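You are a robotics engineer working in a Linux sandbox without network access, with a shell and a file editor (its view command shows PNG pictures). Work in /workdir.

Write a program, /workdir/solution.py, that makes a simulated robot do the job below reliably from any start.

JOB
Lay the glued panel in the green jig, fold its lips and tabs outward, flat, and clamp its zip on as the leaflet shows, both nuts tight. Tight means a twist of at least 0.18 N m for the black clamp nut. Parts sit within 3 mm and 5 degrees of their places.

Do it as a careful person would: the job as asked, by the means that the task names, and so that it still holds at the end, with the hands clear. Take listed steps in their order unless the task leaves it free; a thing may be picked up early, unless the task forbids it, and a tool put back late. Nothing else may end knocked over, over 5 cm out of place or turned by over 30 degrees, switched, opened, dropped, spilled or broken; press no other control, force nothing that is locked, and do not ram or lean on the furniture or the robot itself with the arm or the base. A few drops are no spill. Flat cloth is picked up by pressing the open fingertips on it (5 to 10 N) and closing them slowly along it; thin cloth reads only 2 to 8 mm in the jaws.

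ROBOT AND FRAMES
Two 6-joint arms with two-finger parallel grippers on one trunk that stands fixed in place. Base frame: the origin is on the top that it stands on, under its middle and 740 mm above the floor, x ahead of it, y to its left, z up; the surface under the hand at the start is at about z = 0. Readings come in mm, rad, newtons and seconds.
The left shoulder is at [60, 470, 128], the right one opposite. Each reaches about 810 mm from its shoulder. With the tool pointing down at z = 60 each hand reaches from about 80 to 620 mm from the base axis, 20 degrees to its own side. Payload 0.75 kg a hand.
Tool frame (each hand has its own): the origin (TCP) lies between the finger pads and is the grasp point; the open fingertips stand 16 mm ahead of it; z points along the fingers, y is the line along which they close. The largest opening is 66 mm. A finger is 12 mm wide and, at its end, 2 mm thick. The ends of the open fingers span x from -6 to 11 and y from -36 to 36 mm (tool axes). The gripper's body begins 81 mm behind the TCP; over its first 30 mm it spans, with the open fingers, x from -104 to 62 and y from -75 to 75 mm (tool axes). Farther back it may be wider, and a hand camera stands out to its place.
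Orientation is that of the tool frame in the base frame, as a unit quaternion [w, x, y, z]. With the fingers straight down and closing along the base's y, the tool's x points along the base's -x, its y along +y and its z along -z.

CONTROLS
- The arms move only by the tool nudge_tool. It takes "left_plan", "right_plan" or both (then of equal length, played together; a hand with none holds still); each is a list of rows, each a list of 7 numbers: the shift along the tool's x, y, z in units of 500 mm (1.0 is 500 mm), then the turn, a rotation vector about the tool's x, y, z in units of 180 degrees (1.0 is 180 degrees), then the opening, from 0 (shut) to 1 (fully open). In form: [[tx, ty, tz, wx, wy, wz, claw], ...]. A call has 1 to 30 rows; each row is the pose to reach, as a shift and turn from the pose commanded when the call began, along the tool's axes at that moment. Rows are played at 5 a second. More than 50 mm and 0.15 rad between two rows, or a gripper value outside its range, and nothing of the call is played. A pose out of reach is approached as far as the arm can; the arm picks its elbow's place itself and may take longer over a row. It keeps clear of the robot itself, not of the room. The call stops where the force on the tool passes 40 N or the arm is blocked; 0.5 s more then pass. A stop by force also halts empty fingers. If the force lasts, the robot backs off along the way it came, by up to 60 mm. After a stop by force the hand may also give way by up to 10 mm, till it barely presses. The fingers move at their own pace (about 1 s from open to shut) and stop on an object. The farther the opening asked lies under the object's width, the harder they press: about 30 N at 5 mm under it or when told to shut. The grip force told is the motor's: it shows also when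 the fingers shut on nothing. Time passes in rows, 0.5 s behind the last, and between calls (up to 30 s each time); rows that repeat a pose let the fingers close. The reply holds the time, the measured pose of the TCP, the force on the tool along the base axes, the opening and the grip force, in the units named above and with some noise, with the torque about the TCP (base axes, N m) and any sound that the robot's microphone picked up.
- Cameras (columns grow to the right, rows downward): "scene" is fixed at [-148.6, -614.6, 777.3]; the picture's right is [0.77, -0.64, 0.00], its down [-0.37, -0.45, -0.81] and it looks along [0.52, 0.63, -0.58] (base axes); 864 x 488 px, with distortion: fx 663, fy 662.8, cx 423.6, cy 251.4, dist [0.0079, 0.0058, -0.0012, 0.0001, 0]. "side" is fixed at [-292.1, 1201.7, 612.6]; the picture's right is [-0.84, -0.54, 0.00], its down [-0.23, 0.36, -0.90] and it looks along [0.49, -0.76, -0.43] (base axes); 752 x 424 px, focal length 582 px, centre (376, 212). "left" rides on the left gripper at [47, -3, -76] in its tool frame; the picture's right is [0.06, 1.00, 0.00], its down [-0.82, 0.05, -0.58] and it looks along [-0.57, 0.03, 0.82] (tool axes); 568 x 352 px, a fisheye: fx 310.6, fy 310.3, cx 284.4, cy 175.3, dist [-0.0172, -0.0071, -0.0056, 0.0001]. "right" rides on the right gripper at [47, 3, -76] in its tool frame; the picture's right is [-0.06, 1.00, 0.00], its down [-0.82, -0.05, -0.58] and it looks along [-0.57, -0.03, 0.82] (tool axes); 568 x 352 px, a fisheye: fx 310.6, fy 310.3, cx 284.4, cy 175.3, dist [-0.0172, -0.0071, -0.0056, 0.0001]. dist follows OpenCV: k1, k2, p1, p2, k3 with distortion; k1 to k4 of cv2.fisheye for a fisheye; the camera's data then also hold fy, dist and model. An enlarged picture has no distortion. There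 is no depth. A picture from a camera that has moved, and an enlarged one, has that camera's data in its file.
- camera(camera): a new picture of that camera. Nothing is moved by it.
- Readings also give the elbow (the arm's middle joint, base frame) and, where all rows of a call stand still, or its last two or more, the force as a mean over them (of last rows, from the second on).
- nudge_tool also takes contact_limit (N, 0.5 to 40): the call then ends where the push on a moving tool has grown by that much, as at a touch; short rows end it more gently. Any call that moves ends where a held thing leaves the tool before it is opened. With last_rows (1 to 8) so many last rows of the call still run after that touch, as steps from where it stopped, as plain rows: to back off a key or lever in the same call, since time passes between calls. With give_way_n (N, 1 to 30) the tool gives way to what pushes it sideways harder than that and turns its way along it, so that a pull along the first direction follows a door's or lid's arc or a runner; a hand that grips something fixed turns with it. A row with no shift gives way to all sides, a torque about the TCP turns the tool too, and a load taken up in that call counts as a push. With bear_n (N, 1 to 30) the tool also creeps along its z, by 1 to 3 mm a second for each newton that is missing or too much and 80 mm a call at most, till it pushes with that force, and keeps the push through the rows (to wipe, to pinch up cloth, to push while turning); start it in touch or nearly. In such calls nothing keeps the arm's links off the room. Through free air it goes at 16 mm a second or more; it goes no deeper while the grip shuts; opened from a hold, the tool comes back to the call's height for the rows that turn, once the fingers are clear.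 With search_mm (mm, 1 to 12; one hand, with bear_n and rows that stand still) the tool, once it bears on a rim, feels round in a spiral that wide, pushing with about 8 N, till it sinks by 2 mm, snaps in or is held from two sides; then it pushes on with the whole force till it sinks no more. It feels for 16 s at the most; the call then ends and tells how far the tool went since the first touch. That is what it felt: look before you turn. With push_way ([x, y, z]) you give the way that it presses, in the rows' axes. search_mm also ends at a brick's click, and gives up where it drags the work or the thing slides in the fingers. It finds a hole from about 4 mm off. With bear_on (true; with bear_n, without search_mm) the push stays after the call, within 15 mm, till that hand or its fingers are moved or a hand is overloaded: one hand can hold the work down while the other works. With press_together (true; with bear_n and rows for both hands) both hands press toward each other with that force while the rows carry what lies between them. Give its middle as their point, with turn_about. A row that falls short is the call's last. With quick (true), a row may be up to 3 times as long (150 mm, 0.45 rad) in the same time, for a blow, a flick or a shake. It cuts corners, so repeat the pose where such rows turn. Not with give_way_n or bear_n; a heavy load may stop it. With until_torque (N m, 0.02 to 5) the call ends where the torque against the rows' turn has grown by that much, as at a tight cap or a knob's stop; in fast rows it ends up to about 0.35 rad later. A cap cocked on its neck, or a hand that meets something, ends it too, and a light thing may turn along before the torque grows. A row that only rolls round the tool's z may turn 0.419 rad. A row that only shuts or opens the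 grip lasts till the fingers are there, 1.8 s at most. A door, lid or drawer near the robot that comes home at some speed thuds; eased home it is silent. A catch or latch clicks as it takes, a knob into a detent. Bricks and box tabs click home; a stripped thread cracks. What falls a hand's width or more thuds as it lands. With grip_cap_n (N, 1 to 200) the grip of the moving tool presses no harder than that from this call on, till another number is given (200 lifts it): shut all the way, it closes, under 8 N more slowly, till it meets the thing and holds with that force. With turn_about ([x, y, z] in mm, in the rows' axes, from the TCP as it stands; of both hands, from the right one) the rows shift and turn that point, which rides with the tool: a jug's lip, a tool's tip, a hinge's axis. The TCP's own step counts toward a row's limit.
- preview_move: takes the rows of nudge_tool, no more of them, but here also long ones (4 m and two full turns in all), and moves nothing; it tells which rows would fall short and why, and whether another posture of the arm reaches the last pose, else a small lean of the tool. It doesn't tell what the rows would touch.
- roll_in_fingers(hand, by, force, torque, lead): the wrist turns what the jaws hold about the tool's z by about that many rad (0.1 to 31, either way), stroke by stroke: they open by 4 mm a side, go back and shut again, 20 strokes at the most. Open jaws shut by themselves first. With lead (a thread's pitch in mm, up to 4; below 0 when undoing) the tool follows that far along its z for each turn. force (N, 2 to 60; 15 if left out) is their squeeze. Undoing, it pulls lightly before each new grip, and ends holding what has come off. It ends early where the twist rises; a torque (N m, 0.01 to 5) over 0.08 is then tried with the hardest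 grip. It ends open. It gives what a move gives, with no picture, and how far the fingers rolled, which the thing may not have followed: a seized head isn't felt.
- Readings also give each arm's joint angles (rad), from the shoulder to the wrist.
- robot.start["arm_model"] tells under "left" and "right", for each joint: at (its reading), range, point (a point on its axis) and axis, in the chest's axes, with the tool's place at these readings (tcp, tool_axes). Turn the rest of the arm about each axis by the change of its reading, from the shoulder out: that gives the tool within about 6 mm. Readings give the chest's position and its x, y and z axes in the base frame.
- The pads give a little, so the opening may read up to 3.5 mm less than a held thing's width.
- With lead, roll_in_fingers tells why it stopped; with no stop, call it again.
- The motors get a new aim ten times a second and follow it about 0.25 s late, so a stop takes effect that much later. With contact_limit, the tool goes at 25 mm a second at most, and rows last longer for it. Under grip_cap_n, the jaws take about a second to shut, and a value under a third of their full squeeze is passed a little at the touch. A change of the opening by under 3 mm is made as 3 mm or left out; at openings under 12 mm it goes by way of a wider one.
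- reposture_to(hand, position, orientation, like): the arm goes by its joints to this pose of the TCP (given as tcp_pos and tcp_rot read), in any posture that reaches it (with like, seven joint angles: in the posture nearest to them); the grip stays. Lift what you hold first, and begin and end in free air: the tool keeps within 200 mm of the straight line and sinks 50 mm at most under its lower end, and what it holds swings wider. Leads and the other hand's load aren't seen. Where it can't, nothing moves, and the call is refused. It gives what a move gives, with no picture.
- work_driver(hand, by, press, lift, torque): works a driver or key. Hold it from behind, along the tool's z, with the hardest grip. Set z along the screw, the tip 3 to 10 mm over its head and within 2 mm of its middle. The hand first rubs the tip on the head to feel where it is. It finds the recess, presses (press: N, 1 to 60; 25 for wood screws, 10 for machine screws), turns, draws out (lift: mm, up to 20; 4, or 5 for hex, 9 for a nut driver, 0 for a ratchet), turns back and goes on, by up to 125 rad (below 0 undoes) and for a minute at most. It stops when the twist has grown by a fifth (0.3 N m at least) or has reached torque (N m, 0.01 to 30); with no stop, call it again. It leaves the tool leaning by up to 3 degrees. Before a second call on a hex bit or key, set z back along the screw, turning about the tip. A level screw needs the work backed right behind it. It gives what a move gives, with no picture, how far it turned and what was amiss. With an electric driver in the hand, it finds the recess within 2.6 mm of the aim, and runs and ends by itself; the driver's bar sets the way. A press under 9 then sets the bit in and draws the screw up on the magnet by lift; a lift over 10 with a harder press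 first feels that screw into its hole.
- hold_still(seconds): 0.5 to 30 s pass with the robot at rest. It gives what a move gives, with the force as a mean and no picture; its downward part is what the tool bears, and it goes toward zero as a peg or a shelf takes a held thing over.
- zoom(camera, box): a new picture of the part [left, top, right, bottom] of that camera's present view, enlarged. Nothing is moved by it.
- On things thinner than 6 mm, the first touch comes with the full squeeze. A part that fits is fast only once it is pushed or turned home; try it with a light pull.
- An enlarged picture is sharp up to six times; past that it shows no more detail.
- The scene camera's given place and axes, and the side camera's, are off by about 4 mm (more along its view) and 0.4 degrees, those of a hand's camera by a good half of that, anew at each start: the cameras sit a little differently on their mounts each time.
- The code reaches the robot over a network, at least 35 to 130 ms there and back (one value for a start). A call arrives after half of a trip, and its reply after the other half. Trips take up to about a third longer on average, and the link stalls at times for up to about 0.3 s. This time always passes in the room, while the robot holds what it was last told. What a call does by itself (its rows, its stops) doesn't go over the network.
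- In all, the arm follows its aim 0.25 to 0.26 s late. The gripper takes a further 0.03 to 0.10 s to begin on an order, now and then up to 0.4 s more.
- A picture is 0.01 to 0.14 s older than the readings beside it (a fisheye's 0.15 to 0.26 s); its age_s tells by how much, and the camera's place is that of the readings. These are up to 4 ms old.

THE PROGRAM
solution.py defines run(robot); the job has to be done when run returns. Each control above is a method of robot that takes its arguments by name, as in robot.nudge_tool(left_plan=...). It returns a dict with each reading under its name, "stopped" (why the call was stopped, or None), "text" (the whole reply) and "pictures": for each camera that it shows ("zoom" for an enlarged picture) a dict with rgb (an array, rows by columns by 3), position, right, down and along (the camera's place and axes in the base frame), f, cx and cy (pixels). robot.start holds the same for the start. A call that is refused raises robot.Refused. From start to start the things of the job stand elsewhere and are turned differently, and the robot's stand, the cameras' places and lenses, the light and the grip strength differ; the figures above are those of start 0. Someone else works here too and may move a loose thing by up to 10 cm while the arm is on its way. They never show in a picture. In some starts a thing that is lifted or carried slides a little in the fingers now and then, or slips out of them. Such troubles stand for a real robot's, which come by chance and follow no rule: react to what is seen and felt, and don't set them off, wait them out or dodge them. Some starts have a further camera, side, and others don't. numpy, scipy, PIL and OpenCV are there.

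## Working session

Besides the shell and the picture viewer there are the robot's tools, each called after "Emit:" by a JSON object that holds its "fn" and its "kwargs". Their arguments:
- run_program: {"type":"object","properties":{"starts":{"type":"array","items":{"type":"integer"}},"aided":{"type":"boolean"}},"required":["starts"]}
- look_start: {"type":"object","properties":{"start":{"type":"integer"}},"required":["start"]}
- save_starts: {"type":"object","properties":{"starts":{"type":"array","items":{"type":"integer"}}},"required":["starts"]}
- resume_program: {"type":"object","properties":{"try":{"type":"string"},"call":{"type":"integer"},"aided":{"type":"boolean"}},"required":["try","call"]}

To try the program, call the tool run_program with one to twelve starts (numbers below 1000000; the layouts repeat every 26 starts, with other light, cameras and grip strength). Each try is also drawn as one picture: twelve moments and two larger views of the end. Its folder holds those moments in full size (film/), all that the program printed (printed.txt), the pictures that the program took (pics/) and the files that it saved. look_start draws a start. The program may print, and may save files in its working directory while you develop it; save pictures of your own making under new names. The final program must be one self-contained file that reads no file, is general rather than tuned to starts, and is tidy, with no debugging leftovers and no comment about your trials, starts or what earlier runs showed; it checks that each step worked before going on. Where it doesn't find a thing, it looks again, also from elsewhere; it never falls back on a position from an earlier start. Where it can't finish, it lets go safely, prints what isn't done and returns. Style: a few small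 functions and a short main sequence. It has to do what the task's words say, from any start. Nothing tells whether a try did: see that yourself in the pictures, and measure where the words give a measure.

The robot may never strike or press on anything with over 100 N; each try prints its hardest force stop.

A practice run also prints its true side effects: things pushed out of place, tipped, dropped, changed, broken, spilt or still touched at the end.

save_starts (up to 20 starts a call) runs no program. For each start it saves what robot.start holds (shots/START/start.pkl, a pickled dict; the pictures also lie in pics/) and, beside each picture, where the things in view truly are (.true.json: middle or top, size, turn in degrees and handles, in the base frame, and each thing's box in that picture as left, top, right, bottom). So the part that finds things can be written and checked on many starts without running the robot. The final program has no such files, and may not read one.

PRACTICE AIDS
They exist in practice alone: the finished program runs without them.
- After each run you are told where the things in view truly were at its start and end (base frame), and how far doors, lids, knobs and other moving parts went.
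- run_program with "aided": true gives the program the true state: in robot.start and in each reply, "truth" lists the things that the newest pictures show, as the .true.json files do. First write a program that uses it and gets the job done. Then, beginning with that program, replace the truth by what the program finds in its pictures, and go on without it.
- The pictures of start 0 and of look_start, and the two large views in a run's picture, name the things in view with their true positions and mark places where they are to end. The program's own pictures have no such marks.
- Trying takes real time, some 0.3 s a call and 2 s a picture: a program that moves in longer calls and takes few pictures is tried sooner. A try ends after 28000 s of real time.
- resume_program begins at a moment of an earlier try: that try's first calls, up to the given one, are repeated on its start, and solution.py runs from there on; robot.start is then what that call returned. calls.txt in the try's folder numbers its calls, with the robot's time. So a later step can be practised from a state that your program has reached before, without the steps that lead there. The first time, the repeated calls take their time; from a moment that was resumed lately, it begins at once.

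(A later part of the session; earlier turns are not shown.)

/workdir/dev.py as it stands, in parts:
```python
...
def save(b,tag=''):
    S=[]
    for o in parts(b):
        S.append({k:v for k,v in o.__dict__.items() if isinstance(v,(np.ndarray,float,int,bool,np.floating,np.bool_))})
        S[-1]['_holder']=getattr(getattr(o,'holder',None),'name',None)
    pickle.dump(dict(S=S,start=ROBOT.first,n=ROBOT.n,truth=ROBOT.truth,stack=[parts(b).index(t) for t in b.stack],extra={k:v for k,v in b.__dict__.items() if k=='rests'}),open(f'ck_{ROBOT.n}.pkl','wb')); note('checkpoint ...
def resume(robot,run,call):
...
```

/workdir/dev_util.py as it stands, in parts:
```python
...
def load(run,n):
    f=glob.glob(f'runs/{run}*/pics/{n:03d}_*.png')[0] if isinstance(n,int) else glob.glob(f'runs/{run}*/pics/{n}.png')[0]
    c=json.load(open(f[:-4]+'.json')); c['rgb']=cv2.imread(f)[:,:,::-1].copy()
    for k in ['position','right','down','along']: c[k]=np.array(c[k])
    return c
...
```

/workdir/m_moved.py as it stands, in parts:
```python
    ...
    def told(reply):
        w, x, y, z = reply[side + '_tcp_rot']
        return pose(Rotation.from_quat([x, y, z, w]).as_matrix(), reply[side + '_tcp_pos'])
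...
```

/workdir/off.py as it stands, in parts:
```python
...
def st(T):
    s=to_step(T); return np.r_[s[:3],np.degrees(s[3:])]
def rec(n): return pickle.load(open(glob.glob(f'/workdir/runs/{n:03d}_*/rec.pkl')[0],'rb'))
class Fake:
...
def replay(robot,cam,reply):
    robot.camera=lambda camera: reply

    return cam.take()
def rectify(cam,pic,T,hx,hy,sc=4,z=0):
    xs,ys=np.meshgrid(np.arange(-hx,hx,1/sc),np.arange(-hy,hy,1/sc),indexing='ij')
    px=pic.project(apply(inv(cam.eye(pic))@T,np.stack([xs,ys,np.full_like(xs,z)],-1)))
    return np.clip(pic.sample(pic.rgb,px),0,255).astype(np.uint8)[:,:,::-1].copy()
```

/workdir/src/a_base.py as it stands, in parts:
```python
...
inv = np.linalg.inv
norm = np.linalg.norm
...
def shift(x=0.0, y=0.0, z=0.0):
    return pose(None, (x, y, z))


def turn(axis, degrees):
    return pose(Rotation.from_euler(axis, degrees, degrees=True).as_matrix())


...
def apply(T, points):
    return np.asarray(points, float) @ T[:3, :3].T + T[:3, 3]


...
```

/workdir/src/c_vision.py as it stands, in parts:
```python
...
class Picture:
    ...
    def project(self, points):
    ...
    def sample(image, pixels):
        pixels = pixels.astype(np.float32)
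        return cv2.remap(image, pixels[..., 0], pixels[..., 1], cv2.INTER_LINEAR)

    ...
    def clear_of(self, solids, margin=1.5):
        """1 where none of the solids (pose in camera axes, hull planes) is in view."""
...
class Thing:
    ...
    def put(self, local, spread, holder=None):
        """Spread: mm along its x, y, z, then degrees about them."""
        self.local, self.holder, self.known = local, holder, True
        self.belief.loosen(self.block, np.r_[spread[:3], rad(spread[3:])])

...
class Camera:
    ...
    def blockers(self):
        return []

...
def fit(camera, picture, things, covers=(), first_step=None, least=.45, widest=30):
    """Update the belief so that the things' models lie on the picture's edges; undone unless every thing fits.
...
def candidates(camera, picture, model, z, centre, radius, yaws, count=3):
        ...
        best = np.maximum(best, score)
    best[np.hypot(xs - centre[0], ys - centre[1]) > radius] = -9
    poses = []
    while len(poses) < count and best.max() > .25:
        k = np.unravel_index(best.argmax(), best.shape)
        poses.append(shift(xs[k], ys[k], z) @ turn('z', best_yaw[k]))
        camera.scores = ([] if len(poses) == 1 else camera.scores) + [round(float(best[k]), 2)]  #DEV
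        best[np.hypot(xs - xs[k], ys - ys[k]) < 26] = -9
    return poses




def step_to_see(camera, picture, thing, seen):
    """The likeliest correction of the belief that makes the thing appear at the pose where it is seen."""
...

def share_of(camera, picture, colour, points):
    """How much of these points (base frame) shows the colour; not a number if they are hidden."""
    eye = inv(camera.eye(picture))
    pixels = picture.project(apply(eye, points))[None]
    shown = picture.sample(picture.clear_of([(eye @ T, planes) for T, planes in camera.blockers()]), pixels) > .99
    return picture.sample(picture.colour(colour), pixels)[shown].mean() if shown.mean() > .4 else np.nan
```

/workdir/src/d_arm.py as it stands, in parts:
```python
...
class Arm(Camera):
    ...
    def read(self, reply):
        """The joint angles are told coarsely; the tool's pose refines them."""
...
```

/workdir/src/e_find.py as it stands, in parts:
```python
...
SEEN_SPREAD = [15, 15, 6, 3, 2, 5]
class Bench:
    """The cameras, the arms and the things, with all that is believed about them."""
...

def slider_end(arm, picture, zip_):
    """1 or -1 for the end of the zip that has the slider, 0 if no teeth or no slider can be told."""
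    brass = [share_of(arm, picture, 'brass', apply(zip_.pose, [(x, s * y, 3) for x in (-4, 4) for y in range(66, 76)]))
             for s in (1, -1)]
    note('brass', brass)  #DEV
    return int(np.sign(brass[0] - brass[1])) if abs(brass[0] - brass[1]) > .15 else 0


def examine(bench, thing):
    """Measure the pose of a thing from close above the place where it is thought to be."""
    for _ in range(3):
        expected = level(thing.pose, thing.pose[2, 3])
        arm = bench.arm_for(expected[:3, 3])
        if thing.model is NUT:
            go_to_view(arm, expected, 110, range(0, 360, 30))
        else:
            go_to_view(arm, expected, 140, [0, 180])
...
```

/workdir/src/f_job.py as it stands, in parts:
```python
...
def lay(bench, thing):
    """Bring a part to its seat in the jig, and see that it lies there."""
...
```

```bash
cd /workdir && cat src/f_job.py dev.py e3.py mk.sh
```

```text
# ---------------------------------------------------------------- laying the parts in the jig

PANEL_TOP = JIG_TOP + 1.2
SLIDE = [.3, 2, 1, 1.5, .7, .5]                       # how far a thing may slide in the fingers


class Handling:
    """How a part is taken and where it goes.  Heights are those of its underside, in the jig's frame."""

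    def __init__(self, width, force, tips, seat, hover, floor, x=0.0, seat_x=0.0, spare=14.0):
        self.width, self.force, self.spare = width, force, spare       # between the fingers; room when they are open
        self.x, self.tips = x, tips                                    # where the fingertips go, in the part's frame
        self.seat, self.hover = shift(seat_x, 0, seat), hover          # its place; the height that clears the guides
        self.floor = floor                                             # what the fingertips meet at its place


HANDLING = {
    PANEL: Handling(33.4, 6, -3.5, JIG_TOP, 33, JIG_TOP, x=52.5, seat_x=-WINDOW_X, spare=7.6),
    ZIP: Handling(30, 8, -3.5, 22.5, 34, PANEL_TOP),
    FRAME: Handling(34, 8, -3.5, 23.6, 31, PANEL_TOP),
    PAD: Handling(30, 12, -.5, 25.6, 34, 25.6),
    BAR: Handling(32, 30, -1, 31.6, STUD_TOP + 2.5, 25.6),
}


def seats(bench, thing):
    seat = bench.jig.pose @ HANDLING[thing.model].seat
    return [seat] if thing.model in (PANEL, ZIP) else [seat, seat @ turn('z', 180)]


def seated(bench, thing):
    for seat in seats(bench, thing):
        miss = to_step(inv(seat) @ thing.pose)
        note('seated?', thing.name, st(inv(seat) @ thing.pose))  #DEV
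        if norm(miss[:2]) < 2 and miss[2] < 2.5 and np.degrees(max(abs(miss[3]), abs(miss[5]))) < 1.5:
            return True
    return False


def choose_grasp(bench, thing):
    """An arm and a grasp (the tool's pose in the thing's frame) that reach both the thing and its seat."""
    how = HANDLING[thing.model]
    offsets = [0] if thing.model is BAR else [0, 15, -15, 30, -30, 45, -45]
    options = [(abs(y) / 30 + (abs(lean) / 10) ** 1.3 + .3 * (yaw * y < 0) + .1 * (yaw > 0), y, yaw, lean)
               for y in offsets for yaw in (-90, 90) for lean in range(-40, 41, 5)]
    for bend in (30, 16):
        for _, y, yaw, lean in sorted(options):
            grasp = fingertips(np.eye(4), how.x, y, how.tips + 4 * abs(np.sin(rad(lean))), yaw, lean)
            for arm in (bench.left, bench.right):
                for seat in seats(bench, thing):
                    poses = [shift(z=25) @ thing.pose, shift(z=how.hover + 10 - seat[2, 3]) @ seat]
                    if all(arm.reaches(T @ grasp, bend) for T in poses):
                        note('grasp', thing.name, arm.name, y, yaw, lean, bend)  #DEV
                        return bench.use(arm), grasp, inv(bench.jig.pose) @ seat
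    raise Failed(f'no arm reaches both the {thing.name} and the jig')


def pick(arm, thing, grasp, how):
    def above(height):
        return shift(z=height) @ thing.pose @ grasp

    arm.travel(above(32), how.width + how.spare)
    thing.doubt([1, 1, .1, .05, .05, .3])
    picture = arm.take()
    seen = fit(arm, picture, [thing], widest=22)
    note('pregrasp', arm.report, st(thing.local))  #DEV
    show(arm, picture, [thing], 'pregrasp_' + thing.name)  #DEV
    if not seen:
        raise Failed(f'the {thing.name} is no longer where it was')
    arm.move(above(14), pace=10)
    arm.settle(above(14), within=.8)
    arm.move(above(0), pace=4)
    note('down', st(inv(above(0)) @ arm.tool()), arm.force)  #DEV
    arm.grip(0, 8, grip_cap_n=how.force)
    note('grip', arm.width, arm.reply[arm.name + '_grip_force'], truth(arm, thing))  #DEV
    if abs(arm.width - how.width + 1) > 3.5:
        raise Failed(f'the fingers missed the {thing.name}')
    miss = to_step(inv(thing.pose @ grasp) @ arm.tool())
    thing.put(inv(grasp @ from_step(miss * (1, 0, 1, 0, 1, 0))), [.8, 1, 1, .5, .7, .5], arm)
    arm.move(shift(z=20) @ arm.tool(), pace=5)
    note('lifted', arm.width, truth(arm, thing))  #DEV


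def look_in_hand(bench, arm, thing):
    """Measure the held thing and the jig under it."""
    thing.doubt(SLIDE)
    picture = arm.take()
    fit(arm, picture, [bench.jig], bench.stack + [thing], widest=8)
    note('jig', arm.report)  #DEV
    seen = fit(arm, picture, [thing], widest=22)
    note('in hand', arm.report, st(thing.local), 'in jig', st(inv(bench.jig.pose) @ thing.pose), truth(arm, thing))  #DEV
    show(arm, picture, [bench.jig, thing], 'inhand_' + thing.name)  #DEV
    if not seen:
        raise Failed(f'the {thing.name} has slipped')


def place(bench, arm, thing, seat, how):
    def at(z):
        return bench.jig.pose @ shift(z=z - seat[2, 3]) @ seat @ inv(thing.local)

    arm.travel(at(how.hover + 10), pace=25)
    look_in_hand(bench, arm, thing)
    arm.move(at(how.hover), pace=5)
    for _ in range(3):
        arm.settle(at(how.hover))
        aim = at(how.hover)
        look_in_hand(bench, arm, thing)
        if norm((aim - at(how.hover))[:2, 3]) < .7:
            break
    tips = apply(inv(thing.local), [(TIP_X + x, 0, TIP_Z) for x in (-4, 4)])[:, 2].min()
    arm.move(at(max(seat[2, 3], how.floor - tips)), pace=3)
    note('lowered', st(inv(bench.jig.pose) @ thing.pose), arm.force, truth(arm, thing))  #DEV
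    arm.grip(how.width + 6, 5)
    note('released', truth(arm, thing))  #DEV
    thing.put(bench.jig.pose @ seat, SEEN_SPREAD)
    arm.move(shift(z=25) @ arm.tool(), pace=8)


def lay(bench, thing):
    """Bring a part to its seat in the jig, and see that it lies there."""
    how = HANDLING[thing.model]
    for _ in range(6):
        locate(bench, thing)
        if seated(bench, thing):
            bench.stack.append(thing)
            return
        arm, grasp, seat = choose_grasp(bench, thing)
        try:
            pick(arm, thing, grasp, how)
            place(bench, arm, thing, seat, how)
        except Failed as trouble:
            print('Trying again:', trouble)
            note('trouble', trouble, arm.width, truth(arm, thing))  #DEV
            let_go(arm, thing, how)
    raise Failed(f"the {thing.name} can't be brought to its place")


def let_go(arm, thing, how):
    if thing.holder:
        thing.put(level(thing.pose, REST_TOP), SEEN_SPREAD)
    arm.grip(how.width + 6, 5)
    arm.move(arm.raised(arm.tool()), pace=10)


# ---------------------------------------------------------------- folding

def fold_lips(arm, window):
    """Shut fingers go into the window and open, sweeping both lips outward; then they press them down."""
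    arm.travel(fingertips(window, z=14, yaw=-90), 0)
    arm.settle(fingertips(window, z=14, yaw=-90), within=.8)
    arm.move(fingertips(window, z=3.5, yaw=-90), pace=3)
    arm.grip(18)
    arm.move(fingertips(window, z=-1, yaw=-90), pace=2)
    note('lips', arm.force, lips(arm.robot))  #DEV
    arm.move(fingertips(window, z=14, yaw=-90), pace=5)


def fold_tab(arm, window, side):
    """Shut fingers sweep the tab outward from within the window, and press it down."""
    def at(y, z):
        return fingertips(window, 0, side * y, z, -90)

    arm.move(at(72, 14), pace=25, opening=0)
    arm.move(at(72, 3.5), pace=3)
    arm.move(at(88, 3.5), pace=3)
    arm.move(at(88, -1), pace=2)
    note('tab', arm.force, lips(arm.robot))  #DEV
    arm.move(at(88, 14), pace=5)


def fold(bench):
    arm = bench.use(bench.left)
    window = level(bench.panel.pose @ shift(WINDOW_X), JIG_TOP)
    fold_lips(arm, window)
    for side in (1, -1):
        fold_tab(arm, window, side)


# ---- dev helpers (not in final)
import pickle, json, time, glob
np.set_printoptions(precision=2, suppress=True, linewidth=200)
LOG=open('log.txt','a'); ROBOT=None
def note(*a):
    print(f'[{ROBOT.n}]',*a,file=LOG); LOG.flush()
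log=note
def overlay(camera,picture,things,name,sc=2):
    im=cv2.resize(np.clip(picture.rgb[:,:,::-1],0,255).astype(np.uint8),None,fx=sc,fy=sc,interpolation=cv2.INTER_CUBIC)
    for t in things:
        T=inv(camera.eye(picture))@t.pose
        for o in t.model.outlines:
            P=apply(T,o.seen_from(inv(T)[:3,3]))
            for u,v in (picture.project(P[P[:,2]>5])+.5)*sc-.5:
                if abs(u)<5000 and abs(v)<5000: cv2.circle(im,(int(u*16),int(v*16)),16,(255,0,255),-1,cv2.LINE_AA,4)
    if name: cv2.imwrite(name,im)
    return im
def show(camera,picture,things,name): overlay(camera,picture,things,f'{ROBOT.n:03d}_{name}.jpg')
def tpose(t): return shift(t['centre'][0],t['centre'][1],t['foot_top_z'][0])@turn('z',t['yaw']+90)
def st(T):
    s=to_step(T); return np.r_[s[:3],np.degrees(s[3:])]
TN=dict(panel='glued purse panel',zip='black zip',frame='white stiffener frame',pad='red press pad',bar='press bar',nut='black clamp nut')
def truth(arm,thing):
    ts=[t for t in ROBOT.last.get('truth',[]) if t['name']==TN[thing.name]]
    if not ts: return ''
    t=min(ts,key=lambda t:norm(np.array(t['centre'])-thing.pose[:3,3])); return f"TRUE {t['centre']} y{t['yaw']} t{t.get('tilt')} {t.get('foot_top_z')}"
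class Rec:
    """robot proxy: counts calls, keeps the replies"""
    def __init__(s,robot): s.r=robot; s.last=s.first=s.start=robot.start; s.Refused=robot.Refused; s.n=0; s.calls=[]; s.truth={t["name"]:t for t in robot.start.get("truth",[])}
    def __getattr__(s,k):
        f=getattr(s.r,k)
        def g(**kw):
            r=f(**kw); s.n+=1; s.calls.append((k,kw,r)); s.last=r
            for t in r.get('truth',[]): s.truth[t['name']]=t
            return r
        return g
    def dump(s): pickle.dump(dict(start=s.start,calls=s.calls),open('rec.pkl','wb'))
def run(robot):
    global ROBOT
    ROBOT=robot=Rec(robot)
    try: main(robot)
    finally: robot.dump()
def parts(b): return [b.belief]+b.belief.parts
def save(b,tag=''):
    S=[]
    for o in parts(b):
        S.append({k:v for k,v in o.__dict__.items() if isinstance(v,(np.ndarray,float,int,bool,np.floating,np.bool_))})
        S[-1]['_holder']=getattr(getattr(o,'holder',None),'name',None)
    pickle.dump(dict(S=S,start=ROBOT.first,n=ROBOT.n,truth=ROBOT.truth,stack=[parts(b).index(t) for t in b.stack],extra={k:v for k,v in b.__dict__.items() if k=='rests'}),open(f'ck_{ROBOT.n}.pkl','wb')); note('checkpoint',tag)
def resume(robot,run,call):
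    D=pickle.load(open(f'/workdir/runs/{run}/ck_{call}.pkl','rb')); now=robot.start; robot.start=robot.first=D['start']; robot.n=D['n']; robot.truth=D['truth']
    b=Bench(robot)
    for o,S in zip(parts(b),D['S']):
        h=S.pop('_holder'); o.__dict__.update(S)
        if isinstance(o,Thing): o.holder=getattr(b,h) if h else None
    b.stack=[parts(b)[k] for k in D['stack']]; b.__dict__.update(D['extra'])
    if 'left_tcp_rot' in now: b.left.read(now); b.right.read(now)
    return b
def snap(robot,cam,name,box=None):
    r=robot.zoom(camera=cam,box=box)['pictures']['zoom'] if box else robot.camera(camera=cam)['pictures'][cam]
    cv2.imwrite(f'{robot.n:03d}_{name}.jpg',np.asarray(r['rgb'])[:,:,::-1])
def zoom_on(robot,cam,P,half,name):
    pic=Picture(robot.start['pictures'][cam]); T=inv(pic.told); u,v=pic.project(apply(T,np.array(P,float))); r=half*pic.lens['f']/apply(T,np.array(P,float))[2]
    W,H=pic.size; snap(robot,cam,name,[int(max(u-r,0)),int(max(v-r*.6,0)),int(min(u+r,W)),int(min(v+r*.6,H))])
def lips(robot): return [t['now'] for k,t in sorted(robot.truth.items()) if 'now' in t]
def main(robot):
    b=Bench(robot); survey(b); save(b,'survey')
    lay(b,b.panel); save(b,'panel')
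    fold(b); save(b,'fold')
    calibrate(b,b.right,[(-60,-100,200,90),(-40,-120,120,45),(-20,-110,100,135),(0,-90,90,-70)]); save(b,'right')
    for t in (b.zip,b.frame,b.pad,b.bar):
        lay(b,t); save(b,t.name)
#!/bin/bash
# usage: mk.sh exp.py  -> solution.py = src/* + dev.py + exp
cd /workdir; cat src/*.py dev.py "$@" > solution.py; python3 -c "import ast;ast.parse(open('solution.py').read())"
```

View /workdir/runs/027_start0/067_examine_zip.jpg

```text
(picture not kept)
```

View /workdir/start0/pics/000_scene.png

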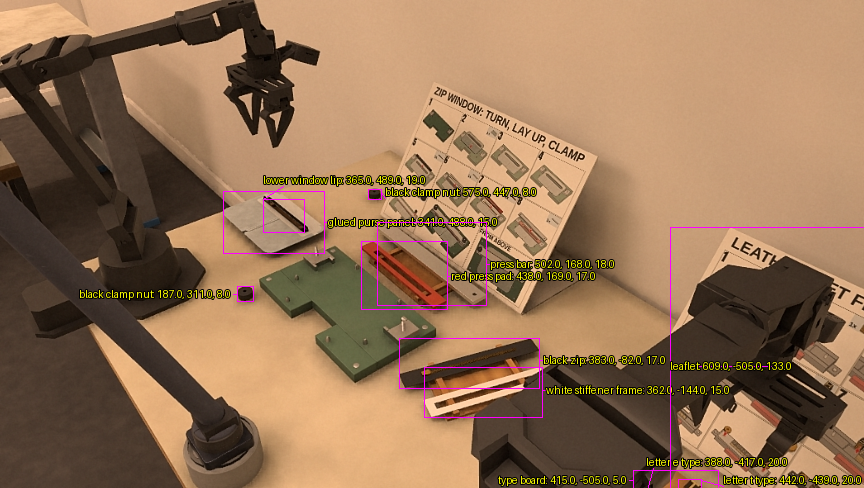

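```bash
cd /workdir && cat off.py mv.py && head -80 runs/027_start0/log.txt | cut -c1-250; ls
```

```text
# offline helper: load src
import glob,pickle,os
for f in sorted(glob.glob('/workdir/src/*.py')): exec(compile(open(f).read(),f,'exec'))
np.set_printoptions(precision=2, suppress=True, linewidth=190)
def st(T):
    s=to_step(T); return np.r_[s[:3],np.degrees(s[3:])]
def rec(n): return pickle.load(open(glob.glob(f'/workdir/runs/{n:03d}_*/rec.pkl')[0],'rb'))
class Fake:
    def __init__(s,start): s.start=start
from dev_util import montage
def overlay(camera,picture,things,sc=2):
    im=cv2.resize(np.clip(picture.rgb[:,:,::-1],0,255).astype(np.uint8),None,fx=sc,fy=sc,interpolation=cv2.INTER_CUBIC)
    for t in things:
        T=inv(camera.eye(picture))@t.pose
        for o in t.model.outlines:
            P=apply(T,o.seen_from(inv(T)[:3,3]))
            for u,v in (picture.project(P[P[:,2]>5])+.5)*sc-.5:
                if abs(u)<5000 and abs(v)<5000: cv2.circle(im,(int(u*16),int(v*16)),16,(255,0,255),-1,cv2.LINE_AA,4)
    return im
def tpose(t): return shift(t['centre'][0],t['centre'][1],t['foot_top_z'][0])@turn('z',t['yaw']+90)
def replay(robot,cam,reply):
    robot.camera=lambda camera: reply

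    return cam.take()
def rectify(cam,pic,T,hx,hy,sc=4,z=0):
    xs,ys=np.meshgrid(np.arange(-hx,hx,1/sc),np.arange(-hy,hy,1/sc),indexing='ij')
    px=pic.project(apply(inv(cam.eye(pic))@T,np.stack([xs,ys,np.full_like(xs,z)],-1)))
    return np.clip(pic.sample(pic.rgb,px),0,255).astype(np.uint8)[:,:,::-1].copy()
import sys
from dev_util import *
run=glob.glob(f'runs/{sys.argv[1]}*')[0]; cols=int(sys.argv[2]); h=int(sys.argv[3])
ims=[]
for n in sys.argv[4:]:
    for f in sorted(glob.glob(f'{run}/{n}.jpg')):
        i=cv2.imread(f); i=cv2.resize(i,None,fx=h/i.shape[0],fy=h/i.shape[0],interpolation=cv2.INTER_AREA if h<i.shape[0] else cv2.INTER_CUBIC)
        cv2.putText(i,f.split('/')[-1][:-4],(4,14),0,.5,(0,0,255),1); ims.append(i)
cv2.imwrite('v/m.png',montage(ims,cols))
[3] recognise jig scene [0.6, '301/379 e111/162'] True [344.16 166.03  -0.     0.    -0.    -0.43]
[5] calibrate left [1.2, '208/215 e72/75'] 1 [343.43 164.81  -0.     0.    -0.    -0.45] [-1.2   0.11  0.19  0.31  0.04  1.71] [ 0.13  0.05  0.15  0.01  0.01 -0.02]
[7] calibrate left [6.5, '141/153 e42/52'] 2 [340.4  167.55  -0.     0.    -0.    -0.29] [-1.28  0.24 -0.04  0.79  0.29  1.81] [ 3.01 -1.23 -0.5  -0.31  0.08 -0.01]
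[9] calibrate left [3.0, '152/207 e44/85'] 3 [342.2  166.7   -0.    -0.     0.    -0.38] [-1.51  0.3   0.03  0.83 -0.02  1.53] [ 3.59 -0.85 -0.86 -0.37  0.09 -0.01]
[11] calibrate left [1.3, '184/223 e65/93'] 4 [339.14 164.76  -0.    -0.     0.    -0.26] [-0.97  0.34 -0.01  0.89 -0.05  2.17] [ 3.61 -1.02 -1.06 -0.38  0.12 -0.  ]
[13] calibrate left [1.0, '68/95 e16/40'] 5 [336.85 164.62  -0.    -0.     0.    -0.16] [-0.66  0.15  0.18  0.89 -0.02  2.58] [ 3.51 -1.19 -0.95 -0.39  0.1  -0.02]
[13] checkpoint survey
[15] recognise panel scene [0.1, '140/176 e42/70'] True [342.43 486.59  14.9    0.2   -0.1    0.68]
[15] recognise panel scene [2.3, '141/176 e42/70'] True [341.51 483.66  16.54   0.06   0.04   0.56]
[15] recognise panel scene [0.4, '71/176 e26/70'] False [297.48 487.49  14.02   0.    -0.   180.  ]
[17] jig [9.7, '95/107 e28/40']
[17] recognise panel left [0.1, '81/81 e46/46'] True [338.77 487.78  14.54   0.26  -0.21   0.81]
[17] seated? panel [ 35.81 322.92  -5.92   0.01  -0.03   0.77]
[17] grasp panel left 0 -90 0 30
[19] pregrasp [1.4, '63/65 e14/14'] [338.   488.45  14.03   0.03   0.     0.72]
[23] down [-1.01 -0.18 -0.63 -0.12 -0.23 -0.06] [-2.7  0.3 -0.6]
[24] grip 33.2 6.8 TRUE [341.0, 488.0, 15.0] y-89.0 t0 [14.0, 16.0]
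[25] lifted 33.2 TRUE [342.0, 488.0, 43.0] y-89.0 t3 [38.0, 47.0]
[27] jig [0.9, '20/34 e5/16']
[27] in hand [0.8, '31/42 e4/13'] [  2.81 -52.32  12.86 126.65 127.22   0.46] in jig [-27.4    1.19  44.09  -0.11  -0.48  -0.23] TRUE [308.0, 166.0, 51.0] y-90.0 t4 [44.0, 58.0]
[30] jig [0.9, '48/75 e15/37']
[30] in hand [0.0, '34/42 e6/13'] [  2.89 -52.31  12.84 126.67 127.22   0.63] in jig [-30.28   0.2   32.55  -0.08  -0.09   0.05] TRUE [305.0, 165.0, 39.0] y-90.0 t4 [32.0, 47.0]
[31] lowered [-30.25  -0.03  23.27  -0.13  -0.09   0.09] [ 0.5 -0.3 -1. ] TRUE [305.0, 165.0, 30.0] y-90.0 t4 [22.0, 37.0]
[32] released TRUE [305.0, 165.0, 21.0] y-90.0 t0 [20.0, 21.0]
[35] jig [0.3, '84/131 e31/73']
[35] recognise panel left [0.0, '80/80 e45/45'] True [302.47 165.15  20.38  -0.34  -0.09   0.27]
[35] seated? panel [-0.11  0.27  0.38 -0.34 -0.1   0.27]
[35] checkpoint panel
[43] lips [-1.1  1.9  3.5] [68.0, -0.0, 68.0, 0.3]
[48] tab [-0.2 -1.6  5. ] [-0.0, -0.0, 68.0, 0.3]
[53] tab [-3.6  5.7  0. ] [-0.0, -0.0, -0.0, 0.3]
[54] checkpoint fold
[57] calibrate right [1.7, '209/250 e70/103'] 1 [332.97 164.69  -0.01  -0.01   0.01  -0.01] [-0.18  0.6   0.04  0.25  0.61  2.69] [-0.03  0.62  0.28  0.03 -0.01  0.03]
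[59] calibrate right [2.1, '66/93 e14/40'] 2 [333.25 165.03  -0.01  -0.01   0.01   0.03] [-0.42  0.55  0.08  0.24  0.72  2.45] [ 1.05  1.55  1.4  -0.1   0.03  0.04]
[61] calibrate right [1.3, '81/102 e14/34'] 3 [333.08 164.89  -0.01  -0.01   0.01   0.  ] [-0.25  0.58 -0.1   0.12  0.98  2.63] [ 0.01  1.32  1.88 -0.17  0.11  0.1 ]
[63] calibrate right [0.5, '116/169 e48/88'] 4 [333.13 164.92  -0.01  -0.01   0.01   0.01] [-0.28  0.6  -0.16  0.15  1.03  2.59] [ 0.    1.34  1.84 -0.18  0.12  0.11]
[63] checkpoint right
[65] recognise zip scene [0.9, '123/140 e24/24'] True [381.8  -80.73  12.83  -1.38   1.34  70.81]
[65] recognise zip scene [1.2, '97/140 e2/24'] False [357.5  -75.08  14.03  -0.01  -0.    69.99]
[65] recognise zip scene [1.0, '89/140 e0/24'] False [407.52 -92.48  14.07  -0.    -0.    70.  ]
[67] jig [1.1, '136/171 e39/65']
[67] recognise zip right [0.2, '139/140 e24/24'] True [380.71 -81.7   12.57  -0.48   0.7   71.1 ]
[67] brass [np.float32(0.037306804), np.float32(0.0)]
[69] jig [0.5, '129/166 e35/64']
[69] recognise zip right [0.3, '140/140 e24/24'] True [380.74 -82.24  13.57  -0.59   0.95  71.14]
[69] brass [np.float32(0.031543672), np.float32(0.0)]
[71] jig [0.3, '128/169 e36/64']
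[71] recognise zip right [0.3, '139/140 e24/24'] True [380.63 -82.3   13.67  -0.68   0.86  71.11]
[71] brass [np.float32(0.034872804), np.float32(0.0)]
[74] recognise zip left [0.1, '53/61 e0/0'] True [379.74 -80.76  13.8    0.1   -0.05  71.15]
[74] recognise zip left [0.1, '56/62 e0/0'] True [352.03 -71.35  13.77   0.04  -0.12  71.2 ]
[74] recognise zip left [0.1, '52/61 e0/0'] True [324.43 -61.62  14.14   0.13   0.08  71.05]
[77] jig [0.5, '120/158 e38/65']
[77] recognise zip right [0.3, '140/140 e24/24'] True [380.45 -82.29  13.66  -0.65   0.81  71.09]
[77] brass [np.float32(0.035162717), np.float32(0.0)]
[79] jig [0.1, '122/162 e37/66']
[79] recognise zip right [0.3, '140/140 e24/24'] True [380.13 -82.41  13.85  -0.88   0.77  71.01]
[79] brass [np.float32(0.021989776), np.float32(0.0)]
[81] jig [0.6, '119/160 e37/65']
[81] recognise zip right [0.3, '140/140 e24/24'] True [380.59 -82.41  13.66  -0.65   0.96  71.12]
[81] brass [np.float32(0.014733085), np.float32(0.0)]
[83] jig [0.5, '137/193 e47/90']
[83] recognise zip right [0.2, '139/140 e24/24'] True [380.48 -82.22  13.36  -0.72   0.58  71.01]
[85] jig [0.5, '133/169 e37/64']
[85] recognise zip right [0.3, '139/140 e24/24'] True [380.39 -82.31  13.29  -0.68   0.89  71.08]
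[85] brass [np.float32(0.03848522), np.float32(0.0)]
[87] jig [0.3, '126/163 e36/62']
[87] recognise zip right [0.3, '139/140 e24/24'] True [380.34 -82.39  13.66  -0.77   0.74  71.04]
[87] brass [np.float32(0.03458563), np.float32(0.0)]
[89] jig [0.5, '147/201 e59/102']
[89] recognise zip right [0.2, '138/140 e24/24'] True [380.68 -82.28  13.24  -0.64   0.59  71.01]
[91] jig [0.9, '121/165 e37/65']
[91] recognise zip right [0.3, '140/140 e24/24'] True [380.28 -82.48  13.45  -0.79   0.83  71.07]
[91] brass [np.float32(0.023226628), np.float32(0.0)]
[93] jig [1.2, '124/157 e34/60']
[93] recognise zip right [0.3, '139/140 e24/24'] True [380.18 -82.59  13.73  -0.64   0.73  71.03]
[93] brass [np.float32(0.025043517), np.float32(0.0)]
[96] recognise zip left [0.0, '43/77 e12/12'] True [391.85 613.23  13.74  -0.04   0.04 -90.01]
[96] recognise zip left [3.4, '43/77 e12/12'] True [392.75 614.1   12.66  -0.24   0.31 -89.74]
[98] jig [0.0, '0/0 e0/0']
cal0.pkl
cal3.pkl
cal4.pkl
cams006.pkl
dev.py
dev_util.py
e1.py
e2.py
e3.py
geo.py
lib0.py
m_cal.py
m_col.py
m_fing.py
m_fr.py
m_fr2.py
m_jig.py
m_kin.py
m_kin2.py
m_moved.py
m_parts.py
m_parts2.py
m_parts3.py
m_reach.py
m_scene.py
m_set.py
mk.sh
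mv.py
off.py
pics
runs
shots
solution.py
src
start0
v
x_common.py
```

```bash
cd /workdir && cat > off2.py <<'EOF'
# offline helper with dev functions + checkpoint loader
from off import *
import off
class R0:
    n=0; last={}
def note(*a): print(*a)
off.note=note; off.show=lambda *a: None; off.truth=lambda *a:''
def load_ck(run,call):
    D=pickle.load(open(glob.glob(f'/workdir/runs/{run:03d}_*/ck_{call}.pkl')[0],'rb'))
    robot=Fake(D['start']); b=Bench(robot); P=[b.belief]+b.belief.parts
    for o,S in zip(P,D['S']):
        h=S.pop('_holder'); o.__dict__.update(S)
        if isinstance(o,Thing): o.holder=getattr(b,h) if h else None
    b.stack=[P[k] for k in D['stack']]
    return robot,b
def goto(robot,b,R,n,first=0):
    """read the last readings before call n (1-based) and return that call's picture"""
    calls=R['calls']
    for k,kw,r in calls[:n-first-1][::-1]:
        if 'left_tcp_rot' in r:
            b.left.read(r); b.right.read(r); break
    k,kw,r=calls[n-first-1]; cam=getattr(b,kw['camera'])
    return cam,replay(robot,cam,r)
EOF
cat > m_zip.py <<'EOF'
from off2 import *
robot,b=load_ck(27,63); R=rec(27)
cam,pic=goto(robot,b,R,67)
b.zip.put(shift(381,-82,14)@turn('z',71),SEEN_SPREAD); print(fit(cam,pic,[b.zip]),st(b.zip.local))
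im=rectify(cam,pic,b.zip.pose,22,125,5,z=3)
for y in range(-120,121,10): cv2.line(im,((y+125)*5,0),((y+125)*5,12),(0,0,255),1); cv2.putText(im,str(y),((y+125)*5-12,26),0,.35,(0,0,255),1)
cv2.imwrite('v/m.png',im)
eye=inv(cam.eye(pic))
for y in (-80,-60,0,60,70,75,80,85):
    px=pic.project(apply(eye@b.zip.pose,[(x,y,3) for x in (-8,-4,-3,-2,0,2,3,4,8)]))[None]
    print(y,[np.round(pic.sample(t,px)[0],2).tolist() for t in pic.tones[:1]], np.round(pic.sample(pic.tones[2],px)[0],2))
EOF
python3 m_zip.py
```

```text
True [381.46 -81.88  12.77  -0.55   0.71  71.08]
-80 [[-1.2699999809265137, -1.2799999713897705, -1.2699999809265137, -1.2100000381469727, -1.090000033378601, -1.1799999475479126, -1.2699999809265137, -1.2899999618530273, -1.2599999904632568]] [ 0.11  0.07 -0.05 -0.22 -0.47 -0.3  -0.12  0.03  0.12]
-60 [[-1.2999999523162842, -1.3200000524520874, -1.2000000476837158, -1.0499999523162842, -0.8799999952316284, -1.149999976158142, -1.2999999523162842, -1.340000033378601, -1.2799999713897705]] [ 0.13 -0.02 -0.21 -0.44 -0.62 -0.47 -0.21 -0.01  0.11]
0 [[-1.350000023841858, -1.3799999952316284, -1.2000000476837158, -0.8999999761581421, -0.6399999856948853, -0.8299999833106995, -1.0399999618530273, -1.2699999809265137, -1.350000023841858]] [ 0.13 -0.1  -0.37 -0.54 -0.63 -0.44 -0.25 -0.07  0.12]
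60 [[-1.1699999570846558, -1.190000057220459, -0.8399999737739563, -0.44999998807907104, 0.009999999776482582, -0.12999999523162842, -0.4399999976158142, -0.8999999761581421, -1.1799999475479126]] [ 0.13 -0.23 -0.48 -0.55 -0.46 -0.39 -0.35 -0.24  0.14]
70 [[-1.2100000381469727, -0.7699999809265137, -0.3799999952316284, -0.23999999463558197, -0.27000001072883606, -0.27000001072883606, -0.3100000023841858, -0.5099999904632568, -1.1799999475479126]] [ 0.13 -0.37 -0.37 -0.4  -0.48 -0.47 -0.43 -0.39  0.11]
75 [[-1.190000057220459, -0.3400000035762787, 0.07999999821186066, 0.18000000715255737, 0.18000000715255737, 0.1899999976158142, 0.17000000178813934, 0.05000000074505806, -1.190000057220459]] [ 0.12 -0.31 -0.26 -0.27 -0.29 -0.29 -0.28 -0.27  0.1 ]
80 [[-1.159999966621399, -0.6299999952316284, -0.07999999821186066, 0.15000000596046448, 0.1899999976158142, 0.18000000715255737, 0.11999999731779099, -0.14000000059604645, -1.149999976158142]] [ 0.12 -0.42 -0.32 -0.29 -0.28 -0.28 -0.27 -0.28  0.12]
85 [[-1.1399999856948853, -1.1799999475479126, -1.1200000047683716, -1.0499999523162842, -0.9200000166893005, -0.8999999761581421, -0.9599999785423279, -1.0800000429153442, -1.1799999475479126]] [ 0.13  0.01 -0.09 -0.19 -0.27 -0.23 -0.17 -0.1   0.11]
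```

View /workdir/v/m.png

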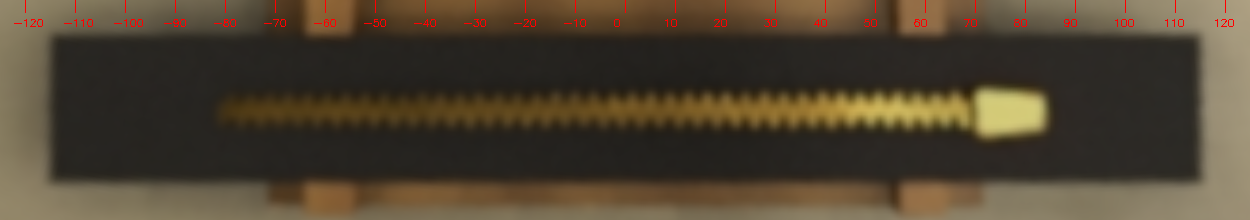

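```bash
cd /workdir && python3 - <<'EOF'
import re
p='src/e_find.py'; s=open(p).read()
a=s.index('def slider_end'); b=s.index('def examine')
s=s[:a]+'''def slider_end(arm, picture, zip_):
    """1 or -1 for the end of the zip that has the slider, which is wider than the teeth; 0 if it can't be told."""
    widths = []
    for side in (1, -1):
        points = [[(x, side * y, 3) for x in np.arange(-11, 11.1, .5)] for y in range(73, 81)]
        across = look_up(arm, picture, picture.rgb, apply(zip_.pose, points)).mean(0)
        contrast = np.maximum(norm(across - np.median(across[np.r_[:6, -6:0]], 0), axis=1) - 2, 0)
        widths.append(.5 * contrast.sum() / max(contrast.max(), 6))
    note('slider', widths)  #DEV
    return int(np.sign(widths[0] - widths[1])) if abs(widths[0] - widths[1]) > 1.8 else 0


'''+s[b:]
open(p,'w').write(s)
p='src/c_vision.py'; s=open(p).read()
a=s.index('def share_of')
s=s[:a]+'''def look_up(camera, picture, image, points):
    """The image's values at a grid of points (base frame); not a number where they are hidden."""
    eye = inv(camera.eye(picture))
    pixels = picture.project(apply(eye, points))
    values = picture.sample(image, pixels)
    values[picture.sample(picture.clear_of([(eye @ T, planes) for T, planes in camera.blockers()]), pixels) < .99] = np.nan
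    return values
'''
s=s.replace("    return poses\n\n\n\n\n","    return poses\n\n\n")
open(p,'w').write(s)
p='src/b_models.py'; s=open(p).read()
s=re.sub(r"    'brass': .*\n","",s)
open(p,'w').write(s)
EOF
cat > m_zip.py <<'EOF'
from off2 import *
robot,b=load_ck(27,63); R=rec(27)
for n in (67,69,77,79,83,89,93,100,115,135):
    if R['calls'][n-1][0]!='camera': continue
    cam,pic=goto(robot,b,R,n)
    b.zip.put(shift(381,-82,14)@turn('z',71),SEEN_SPREAD); ok=fit(cam,pic,[b.zip])
    if ok: print(n,slider_end(cam,pic,b.zip))
EOF
python3 m_zip.py
```

```text
slider [np.float32(8.579878), np.float32(4.6061544)]
67 1
slider [np.float32(8.676521), np.float32(4.8318286)]
69 1
slider [np.float32(8.53028), np.float32(4.7054243)]
77 1
slider [np.float32(8.547636), np.float32(4.788154)]
79 1
slider [np.float32(8.373056), np.float32(4.6074915)]
83 1
slider [np.float32(8.353208), np.float32(4.686943)]
89 1
slider [np.float32(8.501811), np.float32(4.6257863)]
93 1
slider [np.float32(8.654852), np.float32(4.847905)]
115 1
slider [np.float32(8.574502), np.float32(4.6466274)]
135 1
```

```bash
cd /workdir && cat > e4.py <<'EOF'
def main(robot):
    b=resume(robot,'027_start0',63)
    for t in (b.zip,b.frame,b.pad,b.bar):
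        lay(b,t); save(b,t.name)
EOF
./mk.sh e4.py
```

```text
(no output)
```

Emit:
{"fn": "resume_program", "kwargs": {"try": "027_start0", "call": 63, "aided": true}}

```text
start 0: the program crashed; ended at 481 s after 168 calls; force stops 0; side effects: none; picture: runs/028_start0/film.png
truly, at the start (base frame, mm): glued purse panel middle [341.0, 488.0, 15.0], turned -89.0 degrees; black zip middle [383.0, -82.0, 17.0], turned -19.0 degrees; white stiffener frame middle [362.0, -144.0, 15.0], turned -19.0 degrees; red press pad middle [438.0, 169.0, 17.0], turned -92.0 degrees; press bar middle [502.0, 168.0, 18.0], turned -92.0 degrees; black clamp nut middle [187.0, 311.0, 8.0], turned 86.0 degrees; black clamp nut middle [575.0, 447.0, 8.0], turned 150.0 degrees; letter r type middle [388.0, -461.0, 20.0], turned 90.0 degrees; letter m type middle [442.0, -483.0, 20.0], turned -90.0 degrees; letter e type middle [388.0, -417.0, 20.0], turned -90.0 degrees; letter t type middle [442.0, -439.0, 20.0], turned -90.0 degrees; type board middle [415.0, -505.0, 5.0], turned -90.0 degrees; leaflet middle [609.0, -505.0, 133.0], turned -90.0 degrees; slotted plate middle [370.0, -315.0, 17.0], turned 0.0 degrees; plate rest middle [370.0, -315.0, 7.0], turned -90.0 degrees; lower window lip middle [365.0, 489.0, 19.0], turned to 68.0 degrees (shut 0.0, open 110.0)
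truly, at the end (base frame, mm): glued purse panel middle [306.0, 164.0, 21.0], turned -90.0 degrees; black zip middle [336.0, 164.0, 25.0], turned -90.0 degrees; white stiffener frame middle [337.0, 163.0, 27.0], turned -91.0 degrees; red press pad middle [336.0, 167.0, 31.0], turned -90.0 degrees; press bar middle [502.0, 168.0, 18.0], turned -92.0 degrees; black clamp nut middle [187.0, 311.0, 8.0], turned 86.0 degrees; black clamp nut middle [575.0, 447.0, 8.0], turned 150.0 degrees; lower window lip middle [328.0, 164.0, 22.0], turned to -0.0 degrees (shut 0.0, open 110.0); upper window lip middle [344.0, 164.0, 22.0], turned to -0.0 degrees (shut 0.0, open 110.0); bar rest middle [470.0, 168.0, 7.0], turned -92.0 degrees; letter r type middle [388.0, -461.0, 20.0], turned 90.0 degrees; letter e type middle [388.0, -417.0, 20.0], turned -90.0 degrees; type board middle [415.0, -505.0, 5.0], turned -90.0 degrees; letter m type middle [442.0, -483.0, 20.0], turned -90.0 degrees; letter t type middle [442.0, -439.0, 20.0], turned -90.0 degrees; slotted plate middle [370.0, -315.0, 17.0], turned 0.0 degrees
truly, parts that move: lower window lip turns from 0 (shut) to 110 (open) degrees: 68 at the start, -0 to 68 on the way, -0 at the end; upper window lip turns from 0 (shut) to 110 (open) degrees: 68 at the start, 0 to 68 on the way, -0 at the end; second end tab turns from 0 (shut) to 110 (open) degrees: -0 at the start, -0 to -0 on the way, -0 at the end
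Trying again: the right hand was stopped: stopped in row 3 (right hand): the held thing left the tool; the commanded pose is now the measured one
Trying again: the frame has slipped
Traceback (most recent call last):
  File "solution.py", line 1077, in run
    try: main(robot)
         ~~~~^^^^^^^
  File "solution.py", line 1105, in main
    lay(b,t); save(b,t.name)
    ~~~^^^^^
  File "solution.py", line 993, in lay
    raise Failed(f"the {thing.name} can't be brought to its place")
<run_path>.Failed: the pad can't be brought to its place
```

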